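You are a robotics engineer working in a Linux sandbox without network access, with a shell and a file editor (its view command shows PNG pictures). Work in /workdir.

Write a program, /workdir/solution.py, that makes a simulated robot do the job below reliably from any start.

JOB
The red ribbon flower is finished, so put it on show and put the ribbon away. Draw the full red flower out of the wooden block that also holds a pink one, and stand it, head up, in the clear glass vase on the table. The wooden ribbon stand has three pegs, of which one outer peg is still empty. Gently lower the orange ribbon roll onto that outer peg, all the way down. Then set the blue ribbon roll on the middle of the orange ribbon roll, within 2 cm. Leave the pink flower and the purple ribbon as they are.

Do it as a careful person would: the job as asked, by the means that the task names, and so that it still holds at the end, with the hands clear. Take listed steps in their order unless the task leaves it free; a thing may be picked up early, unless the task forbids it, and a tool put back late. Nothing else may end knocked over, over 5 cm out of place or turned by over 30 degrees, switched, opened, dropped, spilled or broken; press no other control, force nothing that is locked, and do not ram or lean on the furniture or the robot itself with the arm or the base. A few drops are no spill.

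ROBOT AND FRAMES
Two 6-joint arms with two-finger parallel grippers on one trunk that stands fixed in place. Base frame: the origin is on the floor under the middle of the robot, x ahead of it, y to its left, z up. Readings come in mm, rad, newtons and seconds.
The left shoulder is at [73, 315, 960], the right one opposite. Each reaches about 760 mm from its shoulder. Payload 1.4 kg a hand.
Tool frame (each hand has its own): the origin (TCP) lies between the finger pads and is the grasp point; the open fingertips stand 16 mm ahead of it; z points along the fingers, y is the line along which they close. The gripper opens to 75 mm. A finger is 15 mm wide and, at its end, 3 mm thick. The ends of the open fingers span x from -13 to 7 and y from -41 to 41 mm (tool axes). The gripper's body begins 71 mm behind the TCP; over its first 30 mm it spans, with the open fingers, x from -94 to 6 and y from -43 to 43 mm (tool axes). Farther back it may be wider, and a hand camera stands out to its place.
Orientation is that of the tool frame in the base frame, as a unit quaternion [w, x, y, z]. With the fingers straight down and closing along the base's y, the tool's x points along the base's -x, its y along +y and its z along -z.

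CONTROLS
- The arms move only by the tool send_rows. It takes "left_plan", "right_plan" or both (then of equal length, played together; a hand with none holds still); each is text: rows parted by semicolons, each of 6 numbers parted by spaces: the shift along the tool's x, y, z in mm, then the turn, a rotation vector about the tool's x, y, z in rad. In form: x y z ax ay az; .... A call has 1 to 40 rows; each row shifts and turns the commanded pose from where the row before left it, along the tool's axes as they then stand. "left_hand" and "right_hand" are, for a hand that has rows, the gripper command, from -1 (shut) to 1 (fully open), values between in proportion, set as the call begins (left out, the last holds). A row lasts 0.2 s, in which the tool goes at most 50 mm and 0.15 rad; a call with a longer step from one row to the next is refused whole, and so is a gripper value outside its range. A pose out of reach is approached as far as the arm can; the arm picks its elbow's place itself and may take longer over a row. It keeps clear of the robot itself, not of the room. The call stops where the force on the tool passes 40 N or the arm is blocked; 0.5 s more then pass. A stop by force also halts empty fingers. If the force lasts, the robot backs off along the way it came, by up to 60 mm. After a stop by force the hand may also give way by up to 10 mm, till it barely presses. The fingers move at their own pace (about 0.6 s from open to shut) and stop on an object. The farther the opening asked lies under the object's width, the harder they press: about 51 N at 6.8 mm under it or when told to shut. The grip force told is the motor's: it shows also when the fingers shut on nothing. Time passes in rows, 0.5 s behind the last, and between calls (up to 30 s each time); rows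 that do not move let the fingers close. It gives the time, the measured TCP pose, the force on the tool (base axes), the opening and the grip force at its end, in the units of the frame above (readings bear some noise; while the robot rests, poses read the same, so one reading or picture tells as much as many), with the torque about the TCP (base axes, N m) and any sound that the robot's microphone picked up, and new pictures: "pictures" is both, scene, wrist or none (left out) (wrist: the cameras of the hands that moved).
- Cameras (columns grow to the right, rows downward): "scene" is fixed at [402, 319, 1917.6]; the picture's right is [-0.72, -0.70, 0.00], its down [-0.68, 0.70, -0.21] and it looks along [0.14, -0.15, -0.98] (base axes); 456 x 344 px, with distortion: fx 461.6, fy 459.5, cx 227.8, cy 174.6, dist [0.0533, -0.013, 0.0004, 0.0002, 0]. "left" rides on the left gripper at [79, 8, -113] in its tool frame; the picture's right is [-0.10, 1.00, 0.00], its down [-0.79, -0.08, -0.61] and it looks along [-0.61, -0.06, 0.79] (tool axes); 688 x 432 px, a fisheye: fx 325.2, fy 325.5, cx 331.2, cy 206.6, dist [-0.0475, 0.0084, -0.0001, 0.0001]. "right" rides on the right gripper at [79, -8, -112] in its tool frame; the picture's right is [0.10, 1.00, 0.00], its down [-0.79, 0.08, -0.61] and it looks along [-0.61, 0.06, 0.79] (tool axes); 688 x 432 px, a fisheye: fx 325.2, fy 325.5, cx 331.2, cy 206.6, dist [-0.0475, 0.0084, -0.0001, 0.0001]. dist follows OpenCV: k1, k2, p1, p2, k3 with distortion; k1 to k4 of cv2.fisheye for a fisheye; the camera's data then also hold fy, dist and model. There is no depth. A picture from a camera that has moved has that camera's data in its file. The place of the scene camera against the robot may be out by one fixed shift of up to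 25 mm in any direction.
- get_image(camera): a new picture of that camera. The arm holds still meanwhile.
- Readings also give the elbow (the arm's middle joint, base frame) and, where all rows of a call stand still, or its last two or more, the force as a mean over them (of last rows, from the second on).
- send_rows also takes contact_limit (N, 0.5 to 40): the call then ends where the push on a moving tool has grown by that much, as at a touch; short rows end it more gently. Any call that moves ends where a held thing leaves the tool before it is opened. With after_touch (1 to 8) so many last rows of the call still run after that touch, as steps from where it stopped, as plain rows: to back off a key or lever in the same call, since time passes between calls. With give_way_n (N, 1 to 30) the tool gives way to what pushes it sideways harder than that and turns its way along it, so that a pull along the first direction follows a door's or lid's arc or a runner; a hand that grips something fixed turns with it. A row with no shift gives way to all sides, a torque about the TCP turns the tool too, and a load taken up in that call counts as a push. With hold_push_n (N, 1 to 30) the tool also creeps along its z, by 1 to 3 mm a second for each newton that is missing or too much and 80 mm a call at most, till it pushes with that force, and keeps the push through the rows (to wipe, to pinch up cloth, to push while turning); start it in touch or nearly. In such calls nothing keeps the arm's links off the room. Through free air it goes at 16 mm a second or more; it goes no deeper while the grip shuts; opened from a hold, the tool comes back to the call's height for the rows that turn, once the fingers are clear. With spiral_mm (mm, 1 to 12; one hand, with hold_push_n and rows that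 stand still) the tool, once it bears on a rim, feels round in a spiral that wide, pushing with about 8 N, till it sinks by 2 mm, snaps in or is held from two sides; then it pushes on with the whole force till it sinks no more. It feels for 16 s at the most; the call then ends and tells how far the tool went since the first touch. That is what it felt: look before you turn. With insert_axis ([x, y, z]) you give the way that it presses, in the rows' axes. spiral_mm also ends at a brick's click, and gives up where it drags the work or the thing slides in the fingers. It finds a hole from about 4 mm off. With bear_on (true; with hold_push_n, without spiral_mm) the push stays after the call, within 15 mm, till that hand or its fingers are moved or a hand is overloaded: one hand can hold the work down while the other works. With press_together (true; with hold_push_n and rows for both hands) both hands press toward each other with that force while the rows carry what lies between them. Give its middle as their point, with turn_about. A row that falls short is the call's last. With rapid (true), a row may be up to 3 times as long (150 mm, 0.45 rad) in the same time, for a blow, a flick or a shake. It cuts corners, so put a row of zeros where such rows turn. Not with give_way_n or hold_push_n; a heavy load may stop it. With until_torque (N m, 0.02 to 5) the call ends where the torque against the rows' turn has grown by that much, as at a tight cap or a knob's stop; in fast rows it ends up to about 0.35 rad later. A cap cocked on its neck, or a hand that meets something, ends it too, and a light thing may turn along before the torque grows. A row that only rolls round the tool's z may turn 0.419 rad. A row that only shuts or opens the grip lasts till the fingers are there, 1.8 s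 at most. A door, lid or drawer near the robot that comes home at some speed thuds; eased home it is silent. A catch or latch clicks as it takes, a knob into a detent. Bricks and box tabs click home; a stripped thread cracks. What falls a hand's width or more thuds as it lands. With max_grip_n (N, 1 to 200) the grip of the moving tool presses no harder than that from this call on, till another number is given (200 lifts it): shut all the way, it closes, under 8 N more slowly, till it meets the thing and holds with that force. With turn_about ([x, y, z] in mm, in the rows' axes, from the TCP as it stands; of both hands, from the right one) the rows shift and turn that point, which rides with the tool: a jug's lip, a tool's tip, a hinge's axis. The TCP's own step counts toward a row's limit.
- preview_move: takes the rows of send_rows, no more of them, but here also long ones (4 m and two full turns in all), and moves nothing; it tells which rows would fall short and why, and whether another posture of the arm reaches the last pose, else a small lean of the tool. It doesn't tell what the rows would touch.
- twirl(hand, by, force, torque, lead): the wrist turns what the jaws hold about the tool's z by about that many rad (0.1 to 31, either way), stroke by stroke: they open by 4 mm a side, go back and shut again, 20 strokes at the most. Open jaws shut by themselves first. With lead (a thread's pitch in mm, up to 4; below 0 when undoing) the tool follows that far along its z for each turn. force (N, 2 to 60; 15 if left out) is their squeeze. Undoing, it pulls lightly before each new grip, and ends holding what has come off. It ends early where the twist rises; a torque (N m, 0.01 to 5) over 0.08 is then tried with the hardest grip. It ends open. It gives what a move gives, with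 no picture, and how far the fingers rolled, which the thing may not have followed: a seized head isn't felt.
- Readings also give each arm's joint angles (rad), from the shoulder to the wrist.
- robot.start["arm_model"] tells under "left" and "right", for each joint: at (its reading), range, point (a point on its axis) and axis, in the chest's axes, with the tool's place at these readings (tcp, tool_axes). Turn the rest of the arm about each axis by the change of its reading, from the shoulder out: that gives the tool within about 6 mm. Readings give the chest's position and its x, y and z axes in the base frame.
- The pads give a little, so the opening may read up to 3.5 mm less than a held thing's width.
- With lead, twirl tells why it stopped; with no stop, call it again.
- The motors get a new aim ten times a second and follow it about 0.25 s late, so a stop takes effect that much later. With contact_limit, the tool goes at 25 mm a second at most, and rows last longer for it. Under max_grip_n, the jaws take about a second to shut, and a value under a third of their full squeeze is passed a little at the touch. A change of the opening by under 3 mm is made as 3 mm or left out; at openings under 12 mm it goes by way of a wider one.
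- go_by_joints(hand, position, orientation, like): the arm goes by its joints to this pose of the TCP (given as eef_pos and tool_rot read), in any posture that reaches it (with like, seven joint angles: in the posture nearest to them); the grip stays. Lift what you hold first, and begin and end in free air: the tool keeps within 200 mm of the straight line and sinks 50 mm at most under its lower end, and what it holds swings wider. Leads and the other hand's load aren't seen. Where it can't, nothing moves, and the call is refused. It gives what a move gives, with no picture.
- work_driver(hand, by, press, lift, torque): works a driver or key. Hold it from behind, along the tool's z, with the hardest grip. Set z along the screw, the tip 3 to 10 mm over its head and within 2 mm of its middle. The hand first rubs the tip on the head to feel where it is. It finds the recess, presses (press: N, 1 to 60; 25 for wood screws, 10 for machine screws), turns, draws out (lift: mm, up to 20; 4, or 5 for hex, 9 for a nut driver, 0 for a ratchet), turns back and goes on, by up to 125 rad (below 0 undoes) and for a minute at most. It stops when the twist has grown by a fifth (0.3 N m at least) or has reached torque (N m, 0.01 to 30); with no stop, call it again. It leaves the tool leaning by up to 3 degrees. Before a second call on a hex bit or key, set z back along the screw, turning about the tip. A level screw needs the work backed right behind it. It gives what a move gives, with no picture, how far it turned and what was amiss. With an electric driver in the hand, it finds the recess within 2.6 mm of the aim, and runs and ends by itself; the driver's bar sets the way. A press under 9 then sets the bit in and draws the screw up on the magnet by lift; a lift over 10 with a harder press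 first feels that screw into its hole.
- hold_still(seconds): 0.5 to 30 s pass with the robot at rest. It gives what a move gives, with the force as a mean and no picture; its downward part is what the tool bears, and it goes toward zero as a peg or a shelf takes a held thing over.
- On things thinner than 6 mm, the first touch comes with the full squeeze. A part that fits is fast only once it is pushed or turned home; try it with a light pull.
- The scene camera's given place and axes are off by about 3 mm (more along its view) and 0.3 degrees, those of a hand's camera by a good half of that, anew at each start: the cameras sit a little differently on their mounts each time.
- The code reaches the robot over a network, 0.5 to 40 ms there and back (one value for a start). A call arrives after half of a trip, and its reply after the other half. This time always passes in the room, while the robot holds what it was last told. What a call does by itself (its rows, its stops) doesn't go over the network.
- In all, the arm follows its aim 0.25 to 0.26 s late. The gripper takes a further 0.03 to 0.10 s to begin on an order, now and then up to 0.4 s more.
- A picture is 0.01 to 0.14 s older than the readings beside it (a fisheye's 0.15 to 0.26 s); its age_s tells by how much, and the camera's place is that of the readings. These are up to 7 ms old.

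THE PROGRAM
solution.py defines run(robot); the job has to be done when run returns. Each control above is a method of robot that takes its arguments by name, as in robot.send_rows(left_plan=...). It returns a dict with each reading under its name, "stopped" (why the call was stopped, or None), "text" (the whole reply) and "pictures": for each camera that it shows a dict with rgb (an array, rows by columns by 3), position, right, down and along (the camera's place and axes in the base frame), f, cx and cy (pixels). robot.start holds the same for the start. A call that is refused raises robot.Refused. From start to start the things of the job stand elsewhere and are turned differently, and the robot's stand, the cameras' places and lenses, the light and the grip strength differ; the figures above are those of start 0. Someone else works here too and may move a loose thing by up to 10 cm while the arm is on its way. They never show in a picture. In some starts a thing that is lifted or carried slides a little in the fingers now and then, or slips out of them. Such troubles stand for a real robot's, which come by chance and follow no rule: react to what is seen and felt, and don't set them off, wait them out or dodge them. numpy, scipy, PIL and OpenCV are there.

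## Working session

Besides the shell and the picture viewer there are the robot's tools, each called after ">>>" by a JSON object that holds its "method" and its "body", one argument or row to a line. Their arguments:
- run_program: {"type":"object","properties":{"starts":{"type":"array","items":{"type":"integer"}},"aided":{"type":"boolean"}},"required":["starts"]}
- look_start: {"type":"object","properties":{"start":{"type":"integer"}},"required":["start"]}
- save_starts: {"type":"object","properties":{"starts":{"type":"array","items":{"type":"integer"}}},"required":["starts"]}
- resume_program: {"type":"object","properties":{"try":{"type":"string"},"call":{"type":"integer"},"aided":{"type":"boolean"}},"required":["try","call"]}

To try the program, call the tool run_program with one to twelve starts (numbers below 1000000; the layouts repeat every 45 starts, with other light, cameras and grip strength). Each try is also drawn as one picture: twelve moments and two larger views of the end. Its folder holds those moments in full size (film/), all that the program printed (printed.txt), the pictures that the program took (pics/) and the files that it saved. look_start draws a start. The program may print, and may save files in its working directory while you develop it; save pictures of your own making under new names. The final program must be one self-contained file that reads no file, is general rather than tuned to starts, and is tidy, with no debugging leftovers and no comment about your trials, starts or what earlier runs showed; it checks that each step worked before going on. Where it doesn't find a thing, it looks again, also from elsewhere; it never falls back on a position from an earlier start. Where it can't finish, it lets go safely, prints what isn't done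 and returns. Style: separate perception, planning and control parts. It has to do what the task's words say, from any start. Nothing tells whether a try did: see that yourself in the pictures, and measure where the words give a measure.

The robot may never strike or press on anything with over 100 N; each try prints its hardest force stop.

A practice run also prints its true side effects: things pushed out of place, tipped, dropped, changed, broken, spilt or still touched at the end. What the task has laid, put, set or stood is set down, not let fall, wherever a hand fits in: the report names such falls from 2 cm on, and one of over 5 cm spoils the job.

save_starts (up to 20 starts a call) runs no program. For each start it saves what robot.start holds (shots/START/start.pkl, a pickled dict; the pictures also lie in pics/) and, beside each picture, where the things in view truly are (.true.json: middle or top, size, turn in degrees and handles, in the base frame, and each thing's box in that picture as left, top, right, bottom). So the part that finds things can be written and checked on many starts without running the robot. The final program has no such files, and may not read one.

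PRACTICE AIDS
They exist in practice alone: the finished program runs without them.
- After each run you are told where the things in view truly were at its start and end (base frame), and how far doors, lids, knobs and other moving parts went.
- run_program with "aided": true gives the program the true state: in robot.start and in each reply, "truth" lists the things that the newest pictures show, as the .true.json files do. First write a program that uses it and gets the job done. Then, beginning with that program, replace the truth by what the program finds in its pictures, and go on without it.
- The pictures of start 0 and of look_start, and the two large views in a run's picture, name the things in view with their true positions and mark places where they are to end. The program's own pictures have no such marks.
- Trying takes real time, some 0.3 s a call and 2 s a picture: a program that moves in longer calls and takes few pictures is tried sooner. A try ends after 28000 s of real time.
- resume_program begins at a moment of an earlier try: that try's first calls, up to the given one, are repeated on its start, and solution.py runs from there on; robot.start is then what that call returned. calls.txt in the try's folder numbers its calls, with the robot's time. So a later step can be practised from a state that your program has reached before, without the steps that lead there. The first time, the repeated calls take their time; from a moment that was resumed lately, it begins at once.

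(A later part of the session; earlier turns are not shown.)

```bash
cd /workdir; ls; wc -l src/*; ls runs | tail -15; cat src/40_job.py
```

```text
dev
pics
runs
shots
solution.py
src
src_024
start0
view
  102 src/00_head.py
  100 src/10_view.py
  145 src/12_search.py
  227 src/14_outline.py
  234 src/20_plan.py
  126 src/22_tasks.py
  138 src/30_control.py
  492 src/40_job.py
 1564 total
027_start3
027_start73
027_start77
028_start84
028_start85
028_start86
028_start87
028_start88
028_start89
028_start90
028_start91
028_start92
028_start93
028_start94
028_start95
# ----------------------------------------------------------------------------
# The job: what is known of the table, and the ways across it
# ----------------------------------------------------------------------------

PARKED = {side: Pose(np.array([230.0, 480.0 * sign, 1020.0]), tool_axes(sign * np.pi / 4, 0))
          for side, sign in (("left", 1), ("right", -1))}
CLEAR_OF_TABLE = 990.0
LOOKOUTS = [("right", (480, -300)), ("right", (480, -50)), ("left", (480, 130)), ("left", (500, 380))]


def shifted(place, by):
    return Pose(place.at + by, place.axes) if isinstance(place, Pose) else place + by


class Table:
    """Both arms and the places of the things."""

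    def __init__(self, robot):
        self.robot = robot
        self.hands = {side: Hand(robot, side) for side in SHOULDERS}
        self.things, self.taken_at, self.in_place = {}, {}, set()
        self.scene_shift = None

    @property
    def arms(self):
        return {side: hand.arm for side, hand in self.hands.items()}

    def clear_view(self):
        """Park the arms before anything is known of the table: straight up, with the fingers drawn in."""
        for hand in self.hands.values():
            hand.grip(15)
            hand.nudge(UP * max(CLEAR_OF_TABLE - hand.aim.at[2], 0), step=TRAVEL)
            hand.follow(sweep(hand.arm, hand.aim, PARKED[hand.side], TRAVEL))
            hand.grip(FULL_OPENING)

    def travel(self, hand, goal, without=()):
        for _ in range(3):
            path = route(hand.arm, hand.aim, goal, obstacles(self.things, without), TRAVEL, hand.opening, hand.load)
            if hand.follow(path):
                return
            if hand.reply["stopped"]:
                raise Trouble(f"the {hand.side} arm was stopped on its way")
            if np.linalg.norm(hand.pose.at - goal.at) < 20:
                return
        raise Trouble(f"the {hand.side} arm does not get there")

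    def park(self, but=None):
        for side, hand in self.hands.items():
            if hand is not but and np.linalg.norm(hand.aim.at - PARKED[side].at) > 30:
                self.travel(hand, PARKED[side])

    def look_at(self, hand, target, distance, dips, azimuth):
        self.travel(hand, plan_look(hand.arm, target, distance, dips, azimuth, obstacles(self.things), hand.load))
        return hand.look()

    def scene(self):
        self.park()
        view = View(self.robot.get_image(camera="scene")["pictures"]["scene"])
        if self.scene_shift is not None:
            view.origin = view.origin + self.scene_shift
        return view

    def look_round(self, *needed):
        """Find these things afresh: with the scene camera, else with the hands' cameras from above."""
        missing = set(needed)
        for lookout in [None, None] + LOOKOUTS:
            if lookout is None:
                found = survey(self.scene())
            else:
                hand, target = self.hands[lookout[0]], at_height(lookout[1], TABLE_Z)
                self.park(but=hand)
                seen = survey(self.look_at(hand, target, 380, (65, 55, 45), bearing(hand.arm, target)))
                found = {name: seen[name] for name in missing & set(seen) if level_distance(position(seen[name]), target) < 240}
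            held = {hand.holding for hand in self.hands.values()}
            self.things.update({name: found[name] for name in set(found) - self.in_place - held})
            missing -= set(found)
            if not missing:
                return
        raise Trouble("cannot find: " + ", ".join(sorted(missing)))

    def measured(self, name, pose):
        """Note a pose that a hand's camera showed; the first one tells how far the scene camera is out."""
        by = at_height(pose.at - self.things[name].at, 0)
        if self.scene_shift is None and np.linalg.norm(by) < 40:
            self.scene_shift = by
            self.things.update({other: shifted(place, by) for other, place in self.things.items()})
        self.things[name] = on_table(pose)

    def take(self, hand, name, load, grip):
        hand.holding, hand.load = name, load
        self.taken_at[name] = grip
        del self.things[name]

    def holder(self, name):
        return next((hand for hand in self.hands.values() if hand.holding == name), None)


# ----------------------------------------------------------------------------
# The job: the flower
# ----------------------------------------------------------------------------

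def locate_stem(table, hand):
    """Two points of the red flower's stem, found over the block's hole."""
    things = table.things
    target = (things["red"] + things["block"].at) / 2 + UP * BLOCK_HEIGHT
    view = table.look_at(hand, target, 290, (17, 22, 28, 35), plan_stem_grip(hand.arm, things).azimuth)
    block = fit_near(view, things["block"], block_outline, 22)
    if block.support < 0.5:
        raise Trouble("the block is not where it was")
    block = hand.level(view, block, 0.008, things["block"].axes[:, 0])
    to_hole = block.axes[:, 0] * HOLE_PITCH * np.sign(block.axes[:, 0] @ (things["red"] - things["pink"]))
    hole = block.at + to_hole
    stem = find_stem(view, hole + UP * (BLOCK_HEIGHT + 5), hole + UP * STEM_LENGTH, 13)
    if stem is None:
        raise Trouble("the red flower's stem is not seen")
    table.measured("block", block)
    things.update(red=at_height(stem[1], TABLE_Z), pink=at_height(block.at - to_hole, TABLE_Z))
    return stem


def holds_flower(hand):
    ends = (hand.pose.at + hand.pose.axes @ [down, 0, STEM_AHEAD] for down in (15, 70))
    return hand.width > 0.3 and find_stem(hand.look(), *ends, 8) is not None


def draw_flower(table, hand):
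    """Take the stem so that it comes upright in its hole, and draw it out."""
    low, high = locate_stem(table, hand)
    plan = plan_stem_grip(hand.arm, table.things)

    def approach(share):
        in_hole = low - (high - low) * 20 / (high - low)[2]
        point = at_height(in_hole, TABLE_Z + FOOT_HEIGHT + STEM_GRIP)
        return station(point, plan.azimuth, plan.tilt, STEM_AHEAD + STEM_APPROACH * share, 0, plan.swerve * share)

    hand.grip(STEM_OPENING)
    table.travel(hand, approach(1))
    try:
        hand.settle(approach(1), 4)
        for share, tolerance in ((0.45, 2.5), (0.15, 1.5), (0, 1.2), (-0.14, 1.5), (-0.26, 1.5)):
            stem = find_stem(hand.look(), low, high, 22 + 50 * max(share, 0))
            if stem is None:
                raise Trouble("the red flower's stem is not where it was")
            low, high = stem
            hand.settle(approach(share), tolerance)
            if share <= 0:
                hand.grip(0)
                if holds_flower(hand):
                    break
                hand.grip(STEM_OPENING)
        else:
            raise Trouble("the fingers do not meet the stem")
        hand.nudge(UP * (STEM_DRAW + 10), step=SLOW)
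        if not holds_flower(hand):
            raise Trouble("the fingers lost the stem")
    except Trouble:
        hand.grip(STEM_OPENING)
        hand.nudge(approach(1).at - approach(0).at)
        raise
    table.take(hand, "red", flower_load(), approach(0))


def locate_rim(table, hand, tilt):
    """The middle of the vase's rim, seen from above."""
    for attempt in range(3):
        if attempt:
            table.look_round("vase")
        guess = table.things["vase"]
        azimuth = plan_vase_entry(hand.arm, tilt, table.things).azimuth
        view = table.look_at(hand, guess + UP * VASE_HEIGHT, 240, (45, 40, 35, 30), azimuth)
        found = find_vase(view, guess, 130)
        vase = fit_near(view, Pose(guess if found is None else found, np.eye(3)), rim_outline, 8)
        if vase.support > 0.5:
            vase = hand.level(view, vase, 0.025)
            rim = vase.at + vase.axes[:, 2] * VASE_HEIGHT
            table.things["vase"] = at_height(rim, TABLE_Z)
            return rim
    raise Trouble("the vase is not seen")


def stand_flower(table, hand):
    """Lower the flower, leaning away from the hand, till it stands on the vase's floor."""
    def entry(up):
        return station(rim, azimuth, tilt, -VASE_AHEAD - 0.1 * up, up)

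    tilt, rim = np.arccos(-table.taken_at["red"].axes[2, 2]) - VASE_LEAN, None
    for _ in range(4):
        last_rim, rim = rim, locate_rim(table, hand, tilt)
        azimuth = plan_vase_entry(hand.arm, tilt, table.things).azimuth
        table.travel(hand, entry(VASE_HOVER))
        hand.settle(entry(VASE_HOVER), 5)
        if not holds_flower(hand):
            raise Trouble("the flower has slipped out of the fingers")
        if any(hand.nudge(entry(24).at - hand.pose.at, step=SLOW, contact_limit=9) for _ in range(3)):
            seen = find_glass(hand.look(), rim)
            if seen is not None or (last_rim is not None and level_distance(last_rim, rim) < 8):
                rim = rim if seen is None else seen
                break
        hand.nudge(entry(VASE_HOVER + 20).at - hand.pose.at)
    else:
        raise Trouble("the stem does not go into the vase")
    hand.settle(entry(14), 3, step=SLOW)
    for _ in range(3):
        if hand.pose.at[2] > rim[2] + 4:
            hand.nudge(0.8 * (entry(2).at - hand.pose.at), step=2)
    hand.release(20)
    hand.nudge(UP * (max(hand.lag, 0) + 12), step=8)
    hand.nudge(UP * 5 - hand.pose.axes[:, 2] * 70)
    table.things["red"] = table.things["vase"] + heading(azimuth) * LEANING_HEAD[0]


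def flower_is_in_vase(table):
    """The scene camera tells whether the head is by the vase, and a hand's camera whether it is above the rim."""
    things = table.things
    head = find_head_over_vase(table.scene(), things["vase"])
    if head is None:
        return False
    things["red"] = head
    hand = min(table.hands.values(), key=lambda hand: level_distance(hand.arm.shoulder, head))
    view = table.look_at(hand, head + UP * LEANING_HEAD[1], 300, (10, 18, 26), bearing(hand.arm, head))
    return find_head_over_vase(view, things["vase"]) is not None


def show_flower(table):
    hand = table.holder("red")
    if hand is None:
        if "red" in table.taken_at and flower_is_in_vase(table):
            return
        table.look_round("red", "pink", "block", "vase")
        hand = table.hands[plan_flower(table.arms, table.things)]
        table.park(but=hand)
        draw_flower(table, hand)
    stand_flower(table, hand)
    if find_head_over_vase(hand.look(), table.things["vase"]) is None:
        raise Trouble("the flower is not seen standing in the vase")


# ----------------------------------------------------------------------------
# The job: the rolls
# ----------------------------------------------------------------------------

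ROLL_FORCE = 20
ALL_ROUND = np.radians(np.arange(0, 360, 40))
# Where the hole is tried, in mm ahead and to the left of where it is seen, when the roll comes to rest on the peg.
PEG_SEARCH = [(0, 0), (0, 0), (-1.7, 0), (1.7, 0), (-3.4, 0), (3.4, 0), (0, 1.7), (0, -1.7)]


def rolls_under(name):
    return 1 if name == "blue" else 0


def resting_place(name):
    """Of the roll's underside, in the stand's frame."""
    return np.array([-PEG_PITCH, 0, STAND_HEIGHT + rolls_under(name) * ROLLS["orange"].height])


def see_stand(table, hand, view, name, spread, facing=None):
    """The stand's pose in this view, or None."""
    stand = fit_near(view, table.things["stand"], lambda eye: stand_outline(eye, rolls_under(name)), spread)
    if stand.support < 0.35:
        return None
    stand = hand.level(view, stand, 0.008, facing)
    table.measured("stand", stand)
    return stand


def locate_stand(table, hand, name, tilt):
    """Look at the stand from near where the hand will be; returns that view."""
    for attempt in range(3):
        if attempt:
            table.look_round("stand")
        azimuth = plan_threading(hand.arm, tilt, name, table.things).azimuth
        view = table.look_at(hand, peg_foot(table.things["stand"], -0.6) + UP * 25, 270, (38, 32, 26), azimuth)
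        if see_stand(table, hand, view, name, 20, table.things["stand"].axes[:, 0]):
            return view
    raise Trouble("the ribbon stand is not seen")


def see_roll(table, hand, view, name, guess=None):
    """The pose of the roll that lies on the table."""
    roll = guess and fit_roll(view, name, guess, (0,))
    if not roll or roll.support < 0.55:
        at = find_roll(view, name, near=table.things[name], span=160)
        roll = at is not None and fit_roll(view, name, Pose(at, np.eye(3)), ALL_ROUND)
    if not roll or roll.support < 0.45:
        raise Trouble(f"the {name} roll is not where it was")
    roll = hand.level(view, roll, 0.02)
    table.things[name] = at_height(roll.at, TABLE_Z)
    return roll


def pick_roll(table, hand, name, tilt):
    """Take the roll by its sides and lift it; returns its pose in the tool's frame."""
    azimuth = plan_roll_grip(hand.arm, tilt, name, table.things).azimuth
    hand.grip(FULL_OPENING)
    roll = see_roll(table, hand, table.look_at(hand, table.things[name] + UP * 12, 220, (42, 35, 28), azimuth), name)
    for _ in range(4):
        planned_for = roll.at
        azimuth = plan_roll_grip(hand.arm, tilt, name, table.things, roll).azimuth
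        table.travel(hand, station(roll.at + UP * ROLL_GRIP, azimuth, tilt, 15, 55))
        for back, up, tolerance in ((5, 30, 3), (ROLL_AHEAD, 10, 2), (ROLL_AHEAD, 0, 1.3)):
            roll = see_roll(table, hand, hand.look(), name, roll)
            if level_distance(roll.at, planned_for) > 20:
                break
            hand.settle(station(roll.at + UP * ROLL_GRIP, azimuth, tilt, back, up), tolerance, step=8)
        else:
            break
    else:
        raise Trouble(f"the {name} roll does not stay in place")
    grip, held = hand.pose, relative(roll, hand.pose)
    hand.grip(0, ROLL_FORCE)
    if holds_roll(hand, name):
        hand.nudge(UP * 55, step=8)
    if not holds_roll(hand, name):
        hand.grip(FULL_OPENING)
        raise Trouble(f"the fingers missed the {name} roll")
    table.take(hand, name, roll_load(tilt), grip)
    return see_held_roll(hand, hand.look(), name, Pose(held.at * [1, 0, 1], held.axes))


def holds_roll(hand, name):
    return abs(hand.width - 2 * ROLLS[name].radius) < 7


def see_held_roll(hand, view, name, held, on_peg=False):
    """The roll's pose in the tool's frame.  On the peg it cannot have gone far, even if it shows badly."""
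    if not holds_roll(hand, name):
        raise Trouble(f"the {name} roll has slipped out of the fingers")
    roll = fit_held_roll(view, name, carried(held, hand.pose), hand.pose.axes[:, 1])
    if roll.support > 0.42:
        return relative(roll, hand.pose)
    if on_peg:
        return held
    raise Trouble(f"the {name} roll is not seen well in the fingers")


class Threading:
    """Brings a held roll down its peg, steered by pictures that show both."""

    def __init__(self, table, hand, name, held):
        self.table, self.hand, self.name, self.held = table, hand, name, held
        self.stand = table.things["stand"]

    def measure(self, spread=0):
        """Look; False if the stand is not seen."""
        view = self.hand.look()
        stand = see_stand(self.table, self.hand, view, self.name, spread)
        self.held = see_held_roll(self.hand, view, self.name, self.held, self.height < PEG_TOP - 15)
        self.stand = stand or self.stand
        return stand is not None

    @property
    def height(self):
        """Of the roll's underside over the table."""
        return relative(carried(self.held, self.hand.pose), self.stand).at[2]

    def errors(self, offset=(0, 0)):
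        """The level shift and the turn that bring the roll's hole in line with the peg."""
        roll, left = carried(self.held, self.hand.pose), self.hand.pose.axes[:, 1]
        on_axis = peg_foot(self.stand) + self.stand.axes[:, 2] * (self.height - STAND_HEIGHT)
        shift = on_axis - roll.at + offset[0] * np.cross(left, UP) + offset[1] * left
        return at_height(shift, 0), np.cross(roll.axes[:, 2], self.stand.axes[:, 2])

    def come_over_peg(self, tilt):
        for _ in range(3):
            azimuth = plan_threading(self.hand.arm, tilt, self.name, self.table.things).azimuth
            axes = tool_axes(azimuth, tilt)
            axes = turn(np.cross(axes @ self.held.axes[:, 2], UP)) @ axes
            top = at_height(peg_foot(self.table.things["stand"]), TABLE_Z + PEG_TOP + HOVER)
            self.table.travel(self.hand, Pose(top - axes @ self.held.at, axes))
            if self.measure(12):
                return
            locate_stand(self.table, self.hand, self.name, tilt)
        raise Trouble("the peg is not seen under the roll")

    def line_up(self, offset):
        """Bring the roll to just over the peg's top, with its hole in line."""
        for attempt in range(8):
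            gap, (shift, by) = self.height - PEG_TOP, self.errors(offset)
            askew = np.linalg.norm(by) > 0.025
            if np.linalg.norm(shift) < 0.55 + 0.1 * attempt and 2 < gap < 10 and not (askew and attempt < 3):
                return
            self.hand.hop(0.9 * shift + UP * (6 - gap), by * 0.8 * askew)
            self.measure()

    def slide_down(self, offset):
        """Lower the roll along the peg till it rests; False if it is held up on the way, as the tool's lag tells."""
        free_lag = self.hand.lag
        for _ in range(30):
            before, (shift, by), pressed = self.height, self.errors(offset), self.hand.lag - free_lag
            left = before - resting_place(self.name)[2]
            if left < 0.8 or (left < 4 and pressed > 4):
                return True
            if pressed > (3.5 if before > PEG_TOP - 1.5 else 9):
                break
            down = min(left - 3, 6 if before > PEG_TOP - 4 else 12) if left > 6 else min(left + 0.5, 3)
            self.hand.nudge(0.5 * shift - UP * down, by * 0.5 * (np.linalg.norm(by) > 0.035), 3)
            self.measure()
            if before - self.height > 0.75 * down:
                free_lag = max(free_lag, self.hand.lag)
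        return False

    def lift_off(self):
        self.hand.nudge(UP * (PEG_TOP + HOVER + 12 - self.height), step=8)

    def run(self, tilt):
        self.come_over_peg(tilt)
        try:
            for offset in PEG_SEARCH:
                self.line_up(offset)
                if self.slide_down(offset):
                    return
                self.lift_off()
                self.measure(8)
        except Trouble:
            self.lift_off()
            raise
        raise Trouble(f"the {self.name} roll does not go down the peg")


def rests_on_peg(view, name, stand):
    expected = carried(Pose(resting_place(name), np.eye(3)), stand)
    seen = fit_roll(view, name, expected, ALL_ROUND)
    return seen.support > 0.35 and np.linalg.norm(seen.at - expected.at) < 7


def put_roll_away(table, name):
    table.look_round(name, *{"stand"} - set(table.things))
    side, tilt = plan_roll(table.arms, name, table.things)
    hand = table.hands[side]
    table.park(but=hand)
    view = locate_stand(table, hand, name, tilt)
    if level_distance(table.things[name], peg_foot(table.things["stand"])) > 25:
        threading = Threading(table, hand, name, pick_roll(table, hand, name, tilt))
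        threading.run(tilt)
        hand.release(FULL_OPENING)
        hand.nudge(UP * 25 - hand.pose.axes[:, 2] * 45)
        view = hand.look()
        see_stand(table, hand, view, name, 0)
    if not rests_on_peg(view, name, table.things["stand"]):
        raise Trouble(f"the {name} roll is not seen resting on the peg")


# ----------------------------------------------------------------------------
# The job: its steps, and what happens when one goes wrong
# ----------------------------------------------------------------------------

TRIES = 4


def set_down(table, hand):
    """Put a roll back where it was taken from, or lay the flower on a free spot."""
    if hand.width > 0.3:
        spot = plan_lay_down(hand.arm, table.things) if hand.holding == "red" else table.taken_at[hand.holding]
        table.travel(hand, Pose(spot.at + UP * 50, spot.axes))
        hand.settle(spot, 2.5, step=SLOW)
        hand.release(FULL_OPENING)
        hand.nudge(UP * 60)
    else:
        hand.release(FULL_OPENING)


def free_hands(table, keep=None):
    for hand in table.hands.values():
        if hand.holding and (hand.holding != keep or hand.width <= 0.3):
            set_down(table, hand)


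def succeeds(table, step, keep=None):
    """Try a step afresh till it works.  Between the tries, only the thing to keep stays in the hand."""
    for _ in range(TRIES):
        try:
            free_hands(table, keep)
            step(table)
            return True
        except Trouble as trouble:
            print("Trouble:", trouble)
    return False


def run(robot):
    table = Table(robot)
    succeeds(table, Table.clear_view)
    if succeeds(table, show_flower, keep="red"):
        table.in_place |= {"red", "vase"}
    else:
        print("Not done: the red flower is not in the vase.")
    if not succeeds(table, partial(put_roll_away, name="orange")):
        print("Not done: the orange and the blue roll are not on the peg.")
    elif not succeeds(table, partial(put_roll_away, name="blue")):
        print("Not done: the blue roll is not on the orange one.")
    succeeds(table, Table.park)
```

```bash
cd /workdir; cat src/00_head.py src/20_plan.py src/22_tasks.py
```

```text
"""Stand the red flower in the vase, then thread the orange and the blue roll on the free outer peg.

Lengths are in mm and poses in the robot's base frame.  Four parts follow:
perception (pictures to poses), planning (poses to paths that keep clear),
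control (paths to rows) and the job, which checks each step before the next.
"""
from collections import namedtuple
from functools import cached_property, partial
from itertools import combinations, product

import cv2
import numpy as np
from scipy.ndimage import map_coordinates
from scipy.optimize import least_squares
from scipy.spatial.transform import Rotation

# The sizes of the things of the job.
TABLE_Z = 760.0
STAND_HALF = np.array([129.6, 42.2])
STAND_HEIGHT = 16.2
BEVEL = 3.0
PEG_PITCH = 85.0
PEG_RADIUS = 3.75
PEG_TOP = 94.7
BLOCK_HALF = np.array([110.0, 40.0])
BLOCK_HEIGHT = 50.0
HOLE_PITCH = 75.0
ROLL_HEIGHT = 25.0
HOLE_RADIUS = 5.8
VASE_RADIUS, VASE_BORE = 36.2, 34.5
VASE_HEIGHT = 130.0
FOOT_HEIGHT = 11.0
STEM_LENGTH = 168.0
HEAD_RADIUS = 45.0
HEAD_HEIGHT = 50.0
# The middle of the head of a flower that leans in the vase: how far aside, and how high.
LEANING_HEAD = (64.0, 180.0)

# A roll's radius and height; the arc in degrees that its loose end covers, and how far that stands off at last;
# its core's outline as a Fourier series; and the mix of R, G and B in which its ribbon is darkest.
Roll = namedtuple("Roll", "radius height end_arc end_gap core mix")
ROLLS = {
    "orange": Roll(26.55, 24.5, 140, 8.5, [(21.5, 0), (1.07, -1.2), (0.69, 2.8), (0.37, -0.4), (0.19, 2.4), (0.15, -1.6)],
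                   (-0.3, 1, 0)),
    "blue": Roll(28.3, 24.2, 70, 3.5, [(20.5, 0), (0.21, 1.7)], (1, 0, -0.3)),
}

UP = np.array([0.0, 0.0, 1.0])

Pose = namedtuple("Pose", "at axes")


class Trouble(Exception):
    """A step cannot be finished."""


def unit(vector):
    return vector / np.linalg.norm(vector, axis=-1, keepdims=True)


def turn(vector):
    """The rotation matrix of a rotation vector."""
    return Rotation.from_rotvec(vector).as_matrix()


def turn_vector(matrix):
    return Rotation.from_matrix(matrix).as_rotvec()


def relative(pose, frame):
    """The pose as it lies in this frame."""
    return Pose((pose.at - frame.at) @ frame.axes, frame.axes.T @ pose.axes)


def carried(pose, frame):
    """The pose that is given in this frame."""
    return Pose(frame.at + frame.axes @ pose.at, frame.axes @ pose.axes)


def heading(angle):
    """Level unit vectors at these angles from the x axis."""
    return np.stack([np.cos(angle), np.sin(angle), np.zeros_like(angle)], -1)


def at_height(point, z):
    return np.array([point[0], point[1], z], float)


def position(place):
    """Of a place that is a pose or a mere point."""
    return place.at if isinstance(place, Pose) else place


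def on_table(pose):
    """The pose set upright on the table."""
    return Pose(at_height(pose.at, TABLE_Z), turn(UP * np.arctan2(*pose.axes[1::-1, 0])))


def level_distance(a, b):
    return float(np.hypot(a[0] - b[0], a[1] - b[1]))


# ----------------------------------------------------------------------------
# Planning: the arms' reach, the room round them, and paths
# ----------------------------------------------------------------------------

SHOULDERS = {"left": np.array([60.0, 300.0, 960.0]), "right": np.array([60.0, -300.0, 960.0])}
SHOULDER_AHEAD, UPPER_ARM, FOREARM, FOREARM_BEND, WRIST_LINK = 20.0, 264.0, 252.2, 0.240, 74.0
LONGEST_SPAN, SPAN_PER_RAD = 509.0, 43.0
WRIST_IN_TOOL = np.array([-44.0, 0.0, -166.4])
JOINT_LOW = np.array([-1.9, -0.9, -1.53, -1.53, -1.53, -2.05])
JOINT_HIGH = np.array([1.9, 2.05, 1.2, 1.53, 1.53, 2.05])
HOME_ANGLES = np.radians([0, 26.7, 3.3, 59.7, 0, 0])
FULL_OPENING = 75.0

# Balls that fill the gripper: x, y, z in the tool's frame and the radius.  A finger's y counts from its pad.
FINGER_BALLS = np.array([[-2, 2, 6, 10], [-11, 5, -20, 18], [-14, 11, -52, 20], [-45, 10, -55, 20], [-76, 10, -64, 20]], float)
HAND_BALLS = np.array([[-44, 0, -88, 50], [-44, 0, -135, 31], [-44, 0, -166, 34], [10, 0, -115, 16], [45, 0, -115, 16],
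                       [79, 0, -115, 23]], float)
NO_LOAD = np.zeros((0, 4))

# The offsets tell how far the true angles of the six joints lie from those that the motors read.
Arm = namedtuple("Arm", "shoulder offsets")
# An upright prism: a rectangle with its corners rounded by radius, between two heights over the table.
Prism = namedtuple("Prism", "pose half radius low high")


def tool_axes(azimuth, tilt):
    """The tool with its fingers closing level, leaning by tilt from straight down towards the azimuth."""
    ahead = heading(azimuth)
    z, y = np.sin(tilt) * ahead - np.cos(tilt) * UP, np.cross(UP, ahead)
    return np.stack([np.cross(y, z), y, z], -1)


def bearing(arm, point):
    return np.arctan2(*(point - arm.shoulder)[1::-1])


def peg_foot(stand, place=-1):
    return stand.at + stand.axes @ [place * PEG_PITCH, 0, STAND_HEIGHT]


def obstacles(things, without=()):
    """The prisms that the things take up."""
    def post(at, radius, low, high):
        return Prism(Pose(at, np.eye(3)), np.zeros(2), radius, low, high)

    prisms, head = [], FOOT_HEIGHT + STEM_LENGTH
    for name, place in things.items():
        if name in without:
            continue
        if name == "stand":
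            prisms.append(Prism(place, STAND_HALF, 0, 0, STAND_HEIGHT))
            prisms += [post(peg_foot(place, k), PEG_RADIUS, 0, PEG_TOP) for k in (0, 1)]
            prisms += [] if "peg" in without else [post(peg_foot(place), PEG_RADIUS, 0, PEG_TOP)]
        elif name == "block":
            prisms.append(Prism(place, BLOCK_HALF, 0, 0, BLOCK_HEIGHT))
        elif name == "vase":
            prisms.append(post(place, VASE_RADIUS + 2, 0, VASE_HEIGHT))
        elif name in ("red", "pink"):
            prisms += [post(place, 5, 0, head), post(place, 0.7 * HEAD_RADIUS, head, head + HEAD_HEIGHT),
                       post(place, HEAD_RADIUS, head + 0.4 * HEAD_HEIGHT, head + HEAD_HEIGHT)]
        else:
            prisms.append(post(place, 33, 0, ROLL_HEIGHT + (STAND_HEIGHT if name == "purple" else 0)))
    return prisms


def solve_arm(arm, poses):
    """For each pose: the joint angles, the elbow, the wrist's pitch joint, and how far the arm could still stretch."""
    wrist = poses.at + poses.axes @ WRIST_IN_TOOL - arm.shoulder
    yaw = np.arctan2(wrist[:, 1], wrist[:, 0])
    out = heading(yaw)
    x, y, z = (np.einsum("nij,nj->ni", np.stack([out, np.cross(UP, out), out * 0 + UP], 1), poses.axes[..., k])
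               for k in range(3))
    pitch = np.arctan2(-z[:, 2], z[:, 0])
    ahead = np.hypot(wrist[:, 0], wrist[:, 1]) - SHOULDER_AHEAD - WRIST_LINK * np.cos(pitch)
    rise = wrist[:, 2] + WRIST_LINK * np.sin(pitch)
    span = np.hypot(ahead, rise)

    def corner(a, b, opposite):
        return np.arccos(np.clip((a * a + b * b - opposite * opposite) / (2 * a * b), -1, 1))

    shoulder = np.pi / 2 - np.arctan2(rise, ahead) - corner(UPPER_ARM, span, FOREARM)
    elbow = np.pi / 2 + FOREARM_BEND - corner(UPPER_ARM, FOREARM, span)
    angles = np.column_stack([yaw, shoulder, elbow, pitch - shoulder - elbow, np.arcsin(np.clip(z[:, 1], -1, 1)),
                              np.arctan2(x[:, 1], y[:, 1])])

    def in_room(ahead, rise):
        return arm.shoulder + out * (SHOULDER_AHEAD + ahead)[:, None] + UP * rise[:, None]

    return (angles, in_room(UPPER_ARM * np.sin(shoulder), UPPER_ARM * np.cos(shoulder)), in_room(ahead, rise),
            LONGEST_SPAN - span - SPAN_PER_RAD * arm.offsets[2])


def tool_pose(arm, angles):
    yaw, shoulder, elbow, wrist, swing, roll = angles
    slopes = np.array([0, shoulder - np.pi / 2, shoulder + elbow - FOREARM_BEND, shoulder + elbow + wrist])
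    links = np.array([SHOULDER_AHEAD, UPPER_ARM, FOREARM, WRIST_LINK])
    axes = turn(UP * yaw) @ Rotation.from_euler("YZX", [slopes[3], swing, roll]).as_matrix() @ tool_axes(0.0, np.pi / 2)
    return Pose(arm.shoulder + heading(yaw) * (links @ np.cos(slopes)) - UP * (links @ np.sin(slopes))
                - axes @ WRIST_IN_TOOL, axes)


def offset_arm(side, offsets):
    """The arm whose joints are out by these angles.  It is set up so that its tool's place is right at home."""
    plain = Arm(SHOULDERS[side], np.zeros(6))
    shift = tool_pose(plain, HOME_ANGLES).at - tool_pose(plain, HOME_ANGLES + offsets).at
    return Arm(plain.shoulder + shift, offsets)


def same_readings(pose, arm, other):
    """Where the other arm's tool is when its motors read as those of this arm do at this pose."""
    angles = solve_arm(arm, Pose(pose.at[None], pose.axes[None]))[0][0]
    return carried(relative(pose, tool_pose(arm, angles)), tool_pose(other, angles - arm.offsets + other.offsets))


def room(arm, poses, prisms, opening=FULL_OPENING, load=NO_LOAD):
    """For each pose: the least gap between the arm and the things, and the leeway that its joints have left, in mm."""
    angles, elbow, wrist, stretch = solve_arm(arm, poses)
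    angles = angles - arm.offsets
    leeway = np.minimum(np.minimum(angles - JOINT_LOW, JOINT_HIGH - angles).min(1) * 200, stretch * 1.5)
    fingers = FINGER_BALLS + [0, opening / 2, 0, 0]
    balls = np.vstack([fingers, fingers * [1, -1, 1, 1], load, HAND_BALLS])
    centres = poses.at[:, None] + balls[:, :3] @ poses.axes.transpose(0, 2, 1)
    forearm = wrist[:, None] + np.linspace(0, 0.6, 5)[:, None] * (elbow - wrist)[:, None]
    centres = np.hstack([centres, (centres[:, -4:-3] + wrist[:, None]) / 2, forearm])
    radii = np.r_[balls[:, 3], [34, 35, 31, 31, 31, 31]]
    may_go_low = 22.0 * (np.arange(len(radii)) < len(balls) - len(HAND_BALLS))
    gaps = centres[..., 2] - radii - TABLE_Z + may_go_low
    trunk = np.hypot(np.maximum(centres[..., 0] - 115, 0), np.maximum(centres[..., 2] - 960, 0)) - radii
    gaps[:, :len(balls)] = np.minimum(gaps, trunk)[:, :len(balls)]
    for pose, half, radius, low, high in prisms:
        aside = np.linalg.norm(np.maximum(np.abs((centres - pose.at) @ pose.axes[:, :2]) - half, 0), axis=-1) - radius
        above = np.abs(centres[..., 2] - TABLE_Z - (low + high) / 2) - (high - low) / 2
        outside = np.hypot(np.maximum(aside, 0), np.maximum(above, 0)) + np.minimum(np.maximum(aside, above), 0)
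        gaps = np.minimum(gaps, outside - radii + may_go_low * (high <= STAND_HEIGHT))
    return gaps.min(1), leeway


def station(point, azimuth, tilt, back=0.0, up=0.0, swerve=0.0):
    """The tool's pose so far back from the point and above it; with a swerve, it comes in on a curve."""
    return Pose(point - heading(azimuth - 2 * swerve) * back + UP * up, tool_axes(azimuth + swerve, tilt))


def best_azimuth(arm, point, tilt, stations, prisms, opening=FULL_OPENING, load=NO_LOAD, dislike=None):
    """The merit and the azimuth from which the tool has most room at all these stations."""
    direct = bearing(arm, point)
    azimuths = direct + np.radians(np.arange(-111, 112, 3))
    least = np.min([room(arm, station(point, azimuths, tilt, *each), prisms, opening, load) for each in stations], (0, 1))
    merit = 30 * np.tanh(least / 30) + np.minimum(least, 0) - 2 * (azimuths - direct) ** 2
    if dislike is not None:
        merit -= dislike(azimuths)
    return merit.max(), azimuths[np.argmax(merit)]


def spaced(poses_at, step):
    """A path, without its first pose, cut into pieces no longer than step."""
    at, axes = poses_at(np.linspace(0, 1, 9)[:, None])
    shifts = np.linalg.norm(np.diff(at, axis=0), axis=1)
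    turns = np.linalg.norm(turn_vector(axes[:-1].transpose(0, 2, 1) @ axes[1:]), axis=1)
    count = int(8 * max(shifts.max() / step, turns.max() / (0.0025 * step + 0.02))) + 1
    return poses_at(np.arange(1, count + 1)[:, None] / count)


def straight(start, goal, step):
    by = turn_vector(start.axes.T @ goal.axes)
    return spaced(lambda share: Pose(start.at + (goal.at - start.at) * share, start.axes @ turn(by * share)), step)


def joined(paths):
    return Pose(*(np.concatenate(part) for part in zip(*paths)))


def to_polar(arm, pose):
    """The wrist's bearing and distance from the shoulder and its height, and the tool's axes against the arm's plane."""
    wrist = pose.at + pose.axes @ WRIST_IN_TOOL
    yaw = bearing(arm, wrist)
    return np.array([yaw, level_distance(wrist, arm.shoulder), wrist[2]]), turn(-UP * yaw) @ pose.axes


def from_polar(arm, wrist, axes):
    axes = turn(UP * wrist[..., :1]) @ axes
    at = at_height(arm.shoulder, 0) + heading(wrist[..., 0]) * wrist[..., 1:2] + UP * wrist[..., 2:]
    return Pose(at - axes @ WRIST_IN_TOOL, axes)


def sweep(arm, start, goal, step):
    """The path on which the wrist describes an arc about the shoulder."""
    (first, first_axes), (last, last_axes) = to_polar(arm, start), to_polar(arm, goal)
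    by = turn_vector(first_axes.T @ last_axes)
    return spaced(lambda share: from_polar(arm, first + (last - first) * share, first_axes @ turn(by * share)), step)


def first_safe(options):
    """The first option whose risk, which it begins with, is nil; else the one with the least."""
    best = (np.inf,)
    for option in options:
        if option[0] < best[0]:
            best = option
        if best[0] == 0:
            break
    return best


def route(arm, start, goal, prisms, step, opening=FULL_OPENING, load=NO_LOAD):
    """The lowest path from start to goal that keeps well clear of the things: up, across and down."""
    ends = Pose(np.array([start.at, goal.at]), np.array([start.axes, goal.axes]))
    end_gaps, end_leeway = room(arm, ends, prisms, opening, load)
    if end_gaps[1] < -15:
        raise Trouble("there is no room for the arm where it is to go")

    def risk(a, b):
        path = sweep(arm, a, b, 12)
        gaps, leeway = room(arm, path, prisms, opening, load)
        wanted = np.minimum((end_gaps - 2 + 0.25 * np.linalg.norm(path.at[:, None] - ends.at, axis=-1)).min(1), 35)
        return max(0, (wanted - gaps - 2 * np.minimum(gaps - min(end_gaps.min(), 3), 0)).max(),
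                   3 * (min(end_leeway.min() - 2, 8) - leeway.min()))

    def above(end, z):
        if z <= end.at[2]:
            return 0, end
        wrist, axes = to_polar(arm, end)
        vias = (from_polar(arm, wrist + [yaw, out, z - end.at[2] - 150 * tip], turn([0, -tip, 0]) @ axes)
                for tip, out, yaw in product((0, 0.35, 0.7), (0, -30, 30, -60, -110, -160), (0, -0.15, 0.15)))
        return first_safe((risk(end, via), via) for via in vias)

    def across(z):
        (going_up, first), (coming_down, last) = above(start, z), above(goal, z)
        return max(going_up, risk(first, last), coming_down), first, last

    least, first, last = first_safe(across(z) for z in (0, 850, 900, 950, 1000, 1050, 1100, 1150, 1200))
    if least > 45:
        raise Trouble("there is no free way for the arm")
    return joined(sweep(arm, a, b, step) for a, b in ((start, first), (first, last), (last, goal)) if a is not b)


# ----------------------------------------------------------------------------
# Planning: how to take and to bring each thing
# ----------------------------------------------------------------------------

# The stem is taken so far above its foot and so far ahead of the TCP, where the fingers stay clear of the petals.
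STEM_GRIP, STEM_AHEAD, STEM_OPENING = 123.0, 3.0, 50.0
STEM_APPROACH = 75.0
STEM_DRAW = 60.0
VASE_LEAN = np.radians(11)
VASE_AHEAD, VASE_HOVER = 4.0, STEM_GRIP + 30
ROLL_GRIP, ROLL_AHEAD = 20.5, 1.0
HOVER = 24.0
CAMERA_IN_TOOL = np.array([79.0, 0.0, -112.5])
LOOK_ABOVE_TOOL = np.radians(18)

Plan = namedtuple("Plan", "merit azimuth tilt swerve", defaults=(0.0,))


def flower_load():
    """Balls that fill the flower in the fingers, in the tool's frame."""
    head = STEM_LENGTH - STEM_GRIP + HEAD_HEIGHT / 2
    stem = [[down, 0, STEM_AHEAD, 12] for down in np.linspace(20, STEM_GRIP - 10, 5)]
    return np.array(stem + [[-head, 0, STEM_AHEAD, HEAD_RADIUS]])


def roll_load(tilt):
    """Balls that fill a roll in the fingers, in the tool's frame."""
    ring = heading(np.linspace(0, 2 * np.pi, 8, endpoint=False)) * 20 - UP * (ROLL_GRIP - ROLL_HEIGHT / 2)
    return np.column_stack([ring @ tool_axes(0.0, tilt), np.full(len(ring), 14)])


def plan_look(arm, target, distance, dips, azimuth, prisms, load=NO_LOAD):
    """A pose near this azimuth from which the camera looks down at the target, clear of the fingers."""
    options = []
    for rank, dip in enumerate(np.radians(dips)):
        tilt = np.pi / 2 - dip - LOOK_ABOVE_TOOL
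        camera = tool_axes(0.0, tilt) @ CAMERA_IN_TOOL
        back, up = distance * np.cos(dip) + camera[0], distance * np.sin(dip) - camera[2]
        merit, best = best_azimuth(arm, target, tilt, [(back, up)], prisms, load=load,
                                   dislike=lambda azimuths: 8 * (azimuths - azimuth) ** 2)
        options.append((merit - 2 * rank, station(target, best, tilt, back, up)))
    merit, pose = max(options, key=lambda option: option[0])
    if merit < -15:
        raise Trouble("the hand's camera cannot be brought into place")
    return pose


def plan_stem_grip(arm, things):
    point, prisms, plans = things["red"] + UP * (FOOT_HEIGHT + STEM_GRIP), obstacles(things, ["red"]), []
    for tilt, swerve in product(np.radians([93, 90, 87]), np.radians([0, -10, 10])):
        stations = [(STEM_APPROACH * share + STEM_AHEAD, 0, swerve * share) for share in (1, 0.5, 0)]
        merit, azimuth = best_azimuth(arm, point, tilt, stations + [(STEM_AHEAD, STEM_DRAW)], prisms, STEM_OPENING)
        plans.append(Plan(merit - 15 * abs(swerve) + 50 * (tilt - np.pi / 2), azimuth, tilt, swerve))
    return max(plans)


def plan_vase_entry(arm, tilt, things):
    """The flower will lean away from the hand, which should be away from the pink flower too."""
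    def crowding(azimuths):
        heads = things["vase"] + heading(azimuths) * 70
        return 0.5 * np.maximum(2 * HEAD_RADIUS + 20 - np.linalg.norm(heads - things["pink"], axis=1), 0)

    stations = [(-VASE_AHEAD, up) for up in (VASE_HOVER, VASE_HOVER / 2, 0)] + [(30, 10), (70, 20)]
    prisms = obstacles(things, ["red", "vase"])
    point = things["vase"] + UP * VASE_HEIGHT
    return Plan(*best_azimuth(arm, point, tilt, stations, prisms, STEM_OPENING, dislike=crowding), tilt)


def plan_flower(arms, things):
    """The side whose arm has most room both at the block and at the vase."""
    merits = {}
    for side, arm in arms.items():
        grip = plan_stem_grip(arm, things)
        merits[side] = min(grip.merit, plan_vase_entry(arm, grip.tilt - VASE_LEAN, things).merit)
    side = max(merits, key=merits.get)
    if merits[side] < -20:
        raise Trouble("neither arm reaches both the flower and the vase")
    return side


def plan_roll_grip(arm, tilt, name, things, roll=None):
    """If the roll's pose is known, the tip of its loose end should not lie under a finger."""
    def on_loose_end(azimuths):
        if roll is None:
            return 0
        tip = roll.axes @ heading(np.radians(ROLLS[name].end_arc - 15))
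        return 0.5 * ROLLS[name].end_gap * np.cross(heading(azimuths), tip)[:, 2] ** 6

    stations = [(0, 0), (0, 25), (15, 55)]
    point = things[name] + UP * ROLL_GRIP
    return Plan(*best_azimuth(arm, point, tilt, stations, obstacles(things, [name]), dislike=on_loose_end), tilt)


def plan_threading(arm, tilt, name, things):
    """The other pegs should be in the camera's sight, and not behind the roll."""
    foot, row = peg_foot(things["stand"]), things["stand"].axes[:, 0]
    point = foot + UP * (ROLL_GRIP + (ROLL_HEIGHT if name == "blue" else 0))
    top = TABLE_Z + PEG_TOP + ROLL_GRIP + HOVER - point[2]
    stations = [(0, top), (0, top / 2), (0, 0), (35, 30)]
    return Plan(*best_azimuth(arm, point, tilt, stations, obstacles(things, [name, "peg", "orange"]),
                              dislike=lambda azimuths: 12 * (heading(azimuths) @ row - 0.35) ** 2), tilt)


def plan_roll(arms, name, things):
    """The side and the tilt for a roll; the less tilt, the better the camera sees its hole."""
    merits = {}
    for (side, arm), degrees in product(arms.items(), range(32, 60, 2)):
        tilt = np.radians(degrees)
        merit = min(plan_roll_grip(arm, tilt, name, things).merit, plan_threading(arm, tilt, name, things).merit)
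        merits[side, tilt] = merit - 0.3 * (degrees - 32) - 0.8 * max(degrees - 42, 0)
    side, tilt = max(merits, key=merits.get)
    if merits[side, tilt] < -30:
        raise Trouble(f"neither arm reaches both the {name} roll and the peg")
    return side, tilt


def plan_lay_down(arm, things):
    """The tool's pose that lays the flower on the roomiest of the spots between the things."""
    places, tilt = [position(place) for place in things.values()], np.radians(12)
    spots = [at_height(a + (b - a) * share, TABLE_Z + 32) for a, b in combinations(places, 2) for share in (0.35, 0.65)]
    stations, prisms = [(0, 0), (0, 50)], obstacles(things)
    options = [(best_azimuth(arm, spot, tilt, stations, prisms, load=flower_load()), spot) for spot in spots]
    (_, azimuth), spot = max(options, key=lambda option: option[0])
    return station(spot, azimuth, tilt)
```

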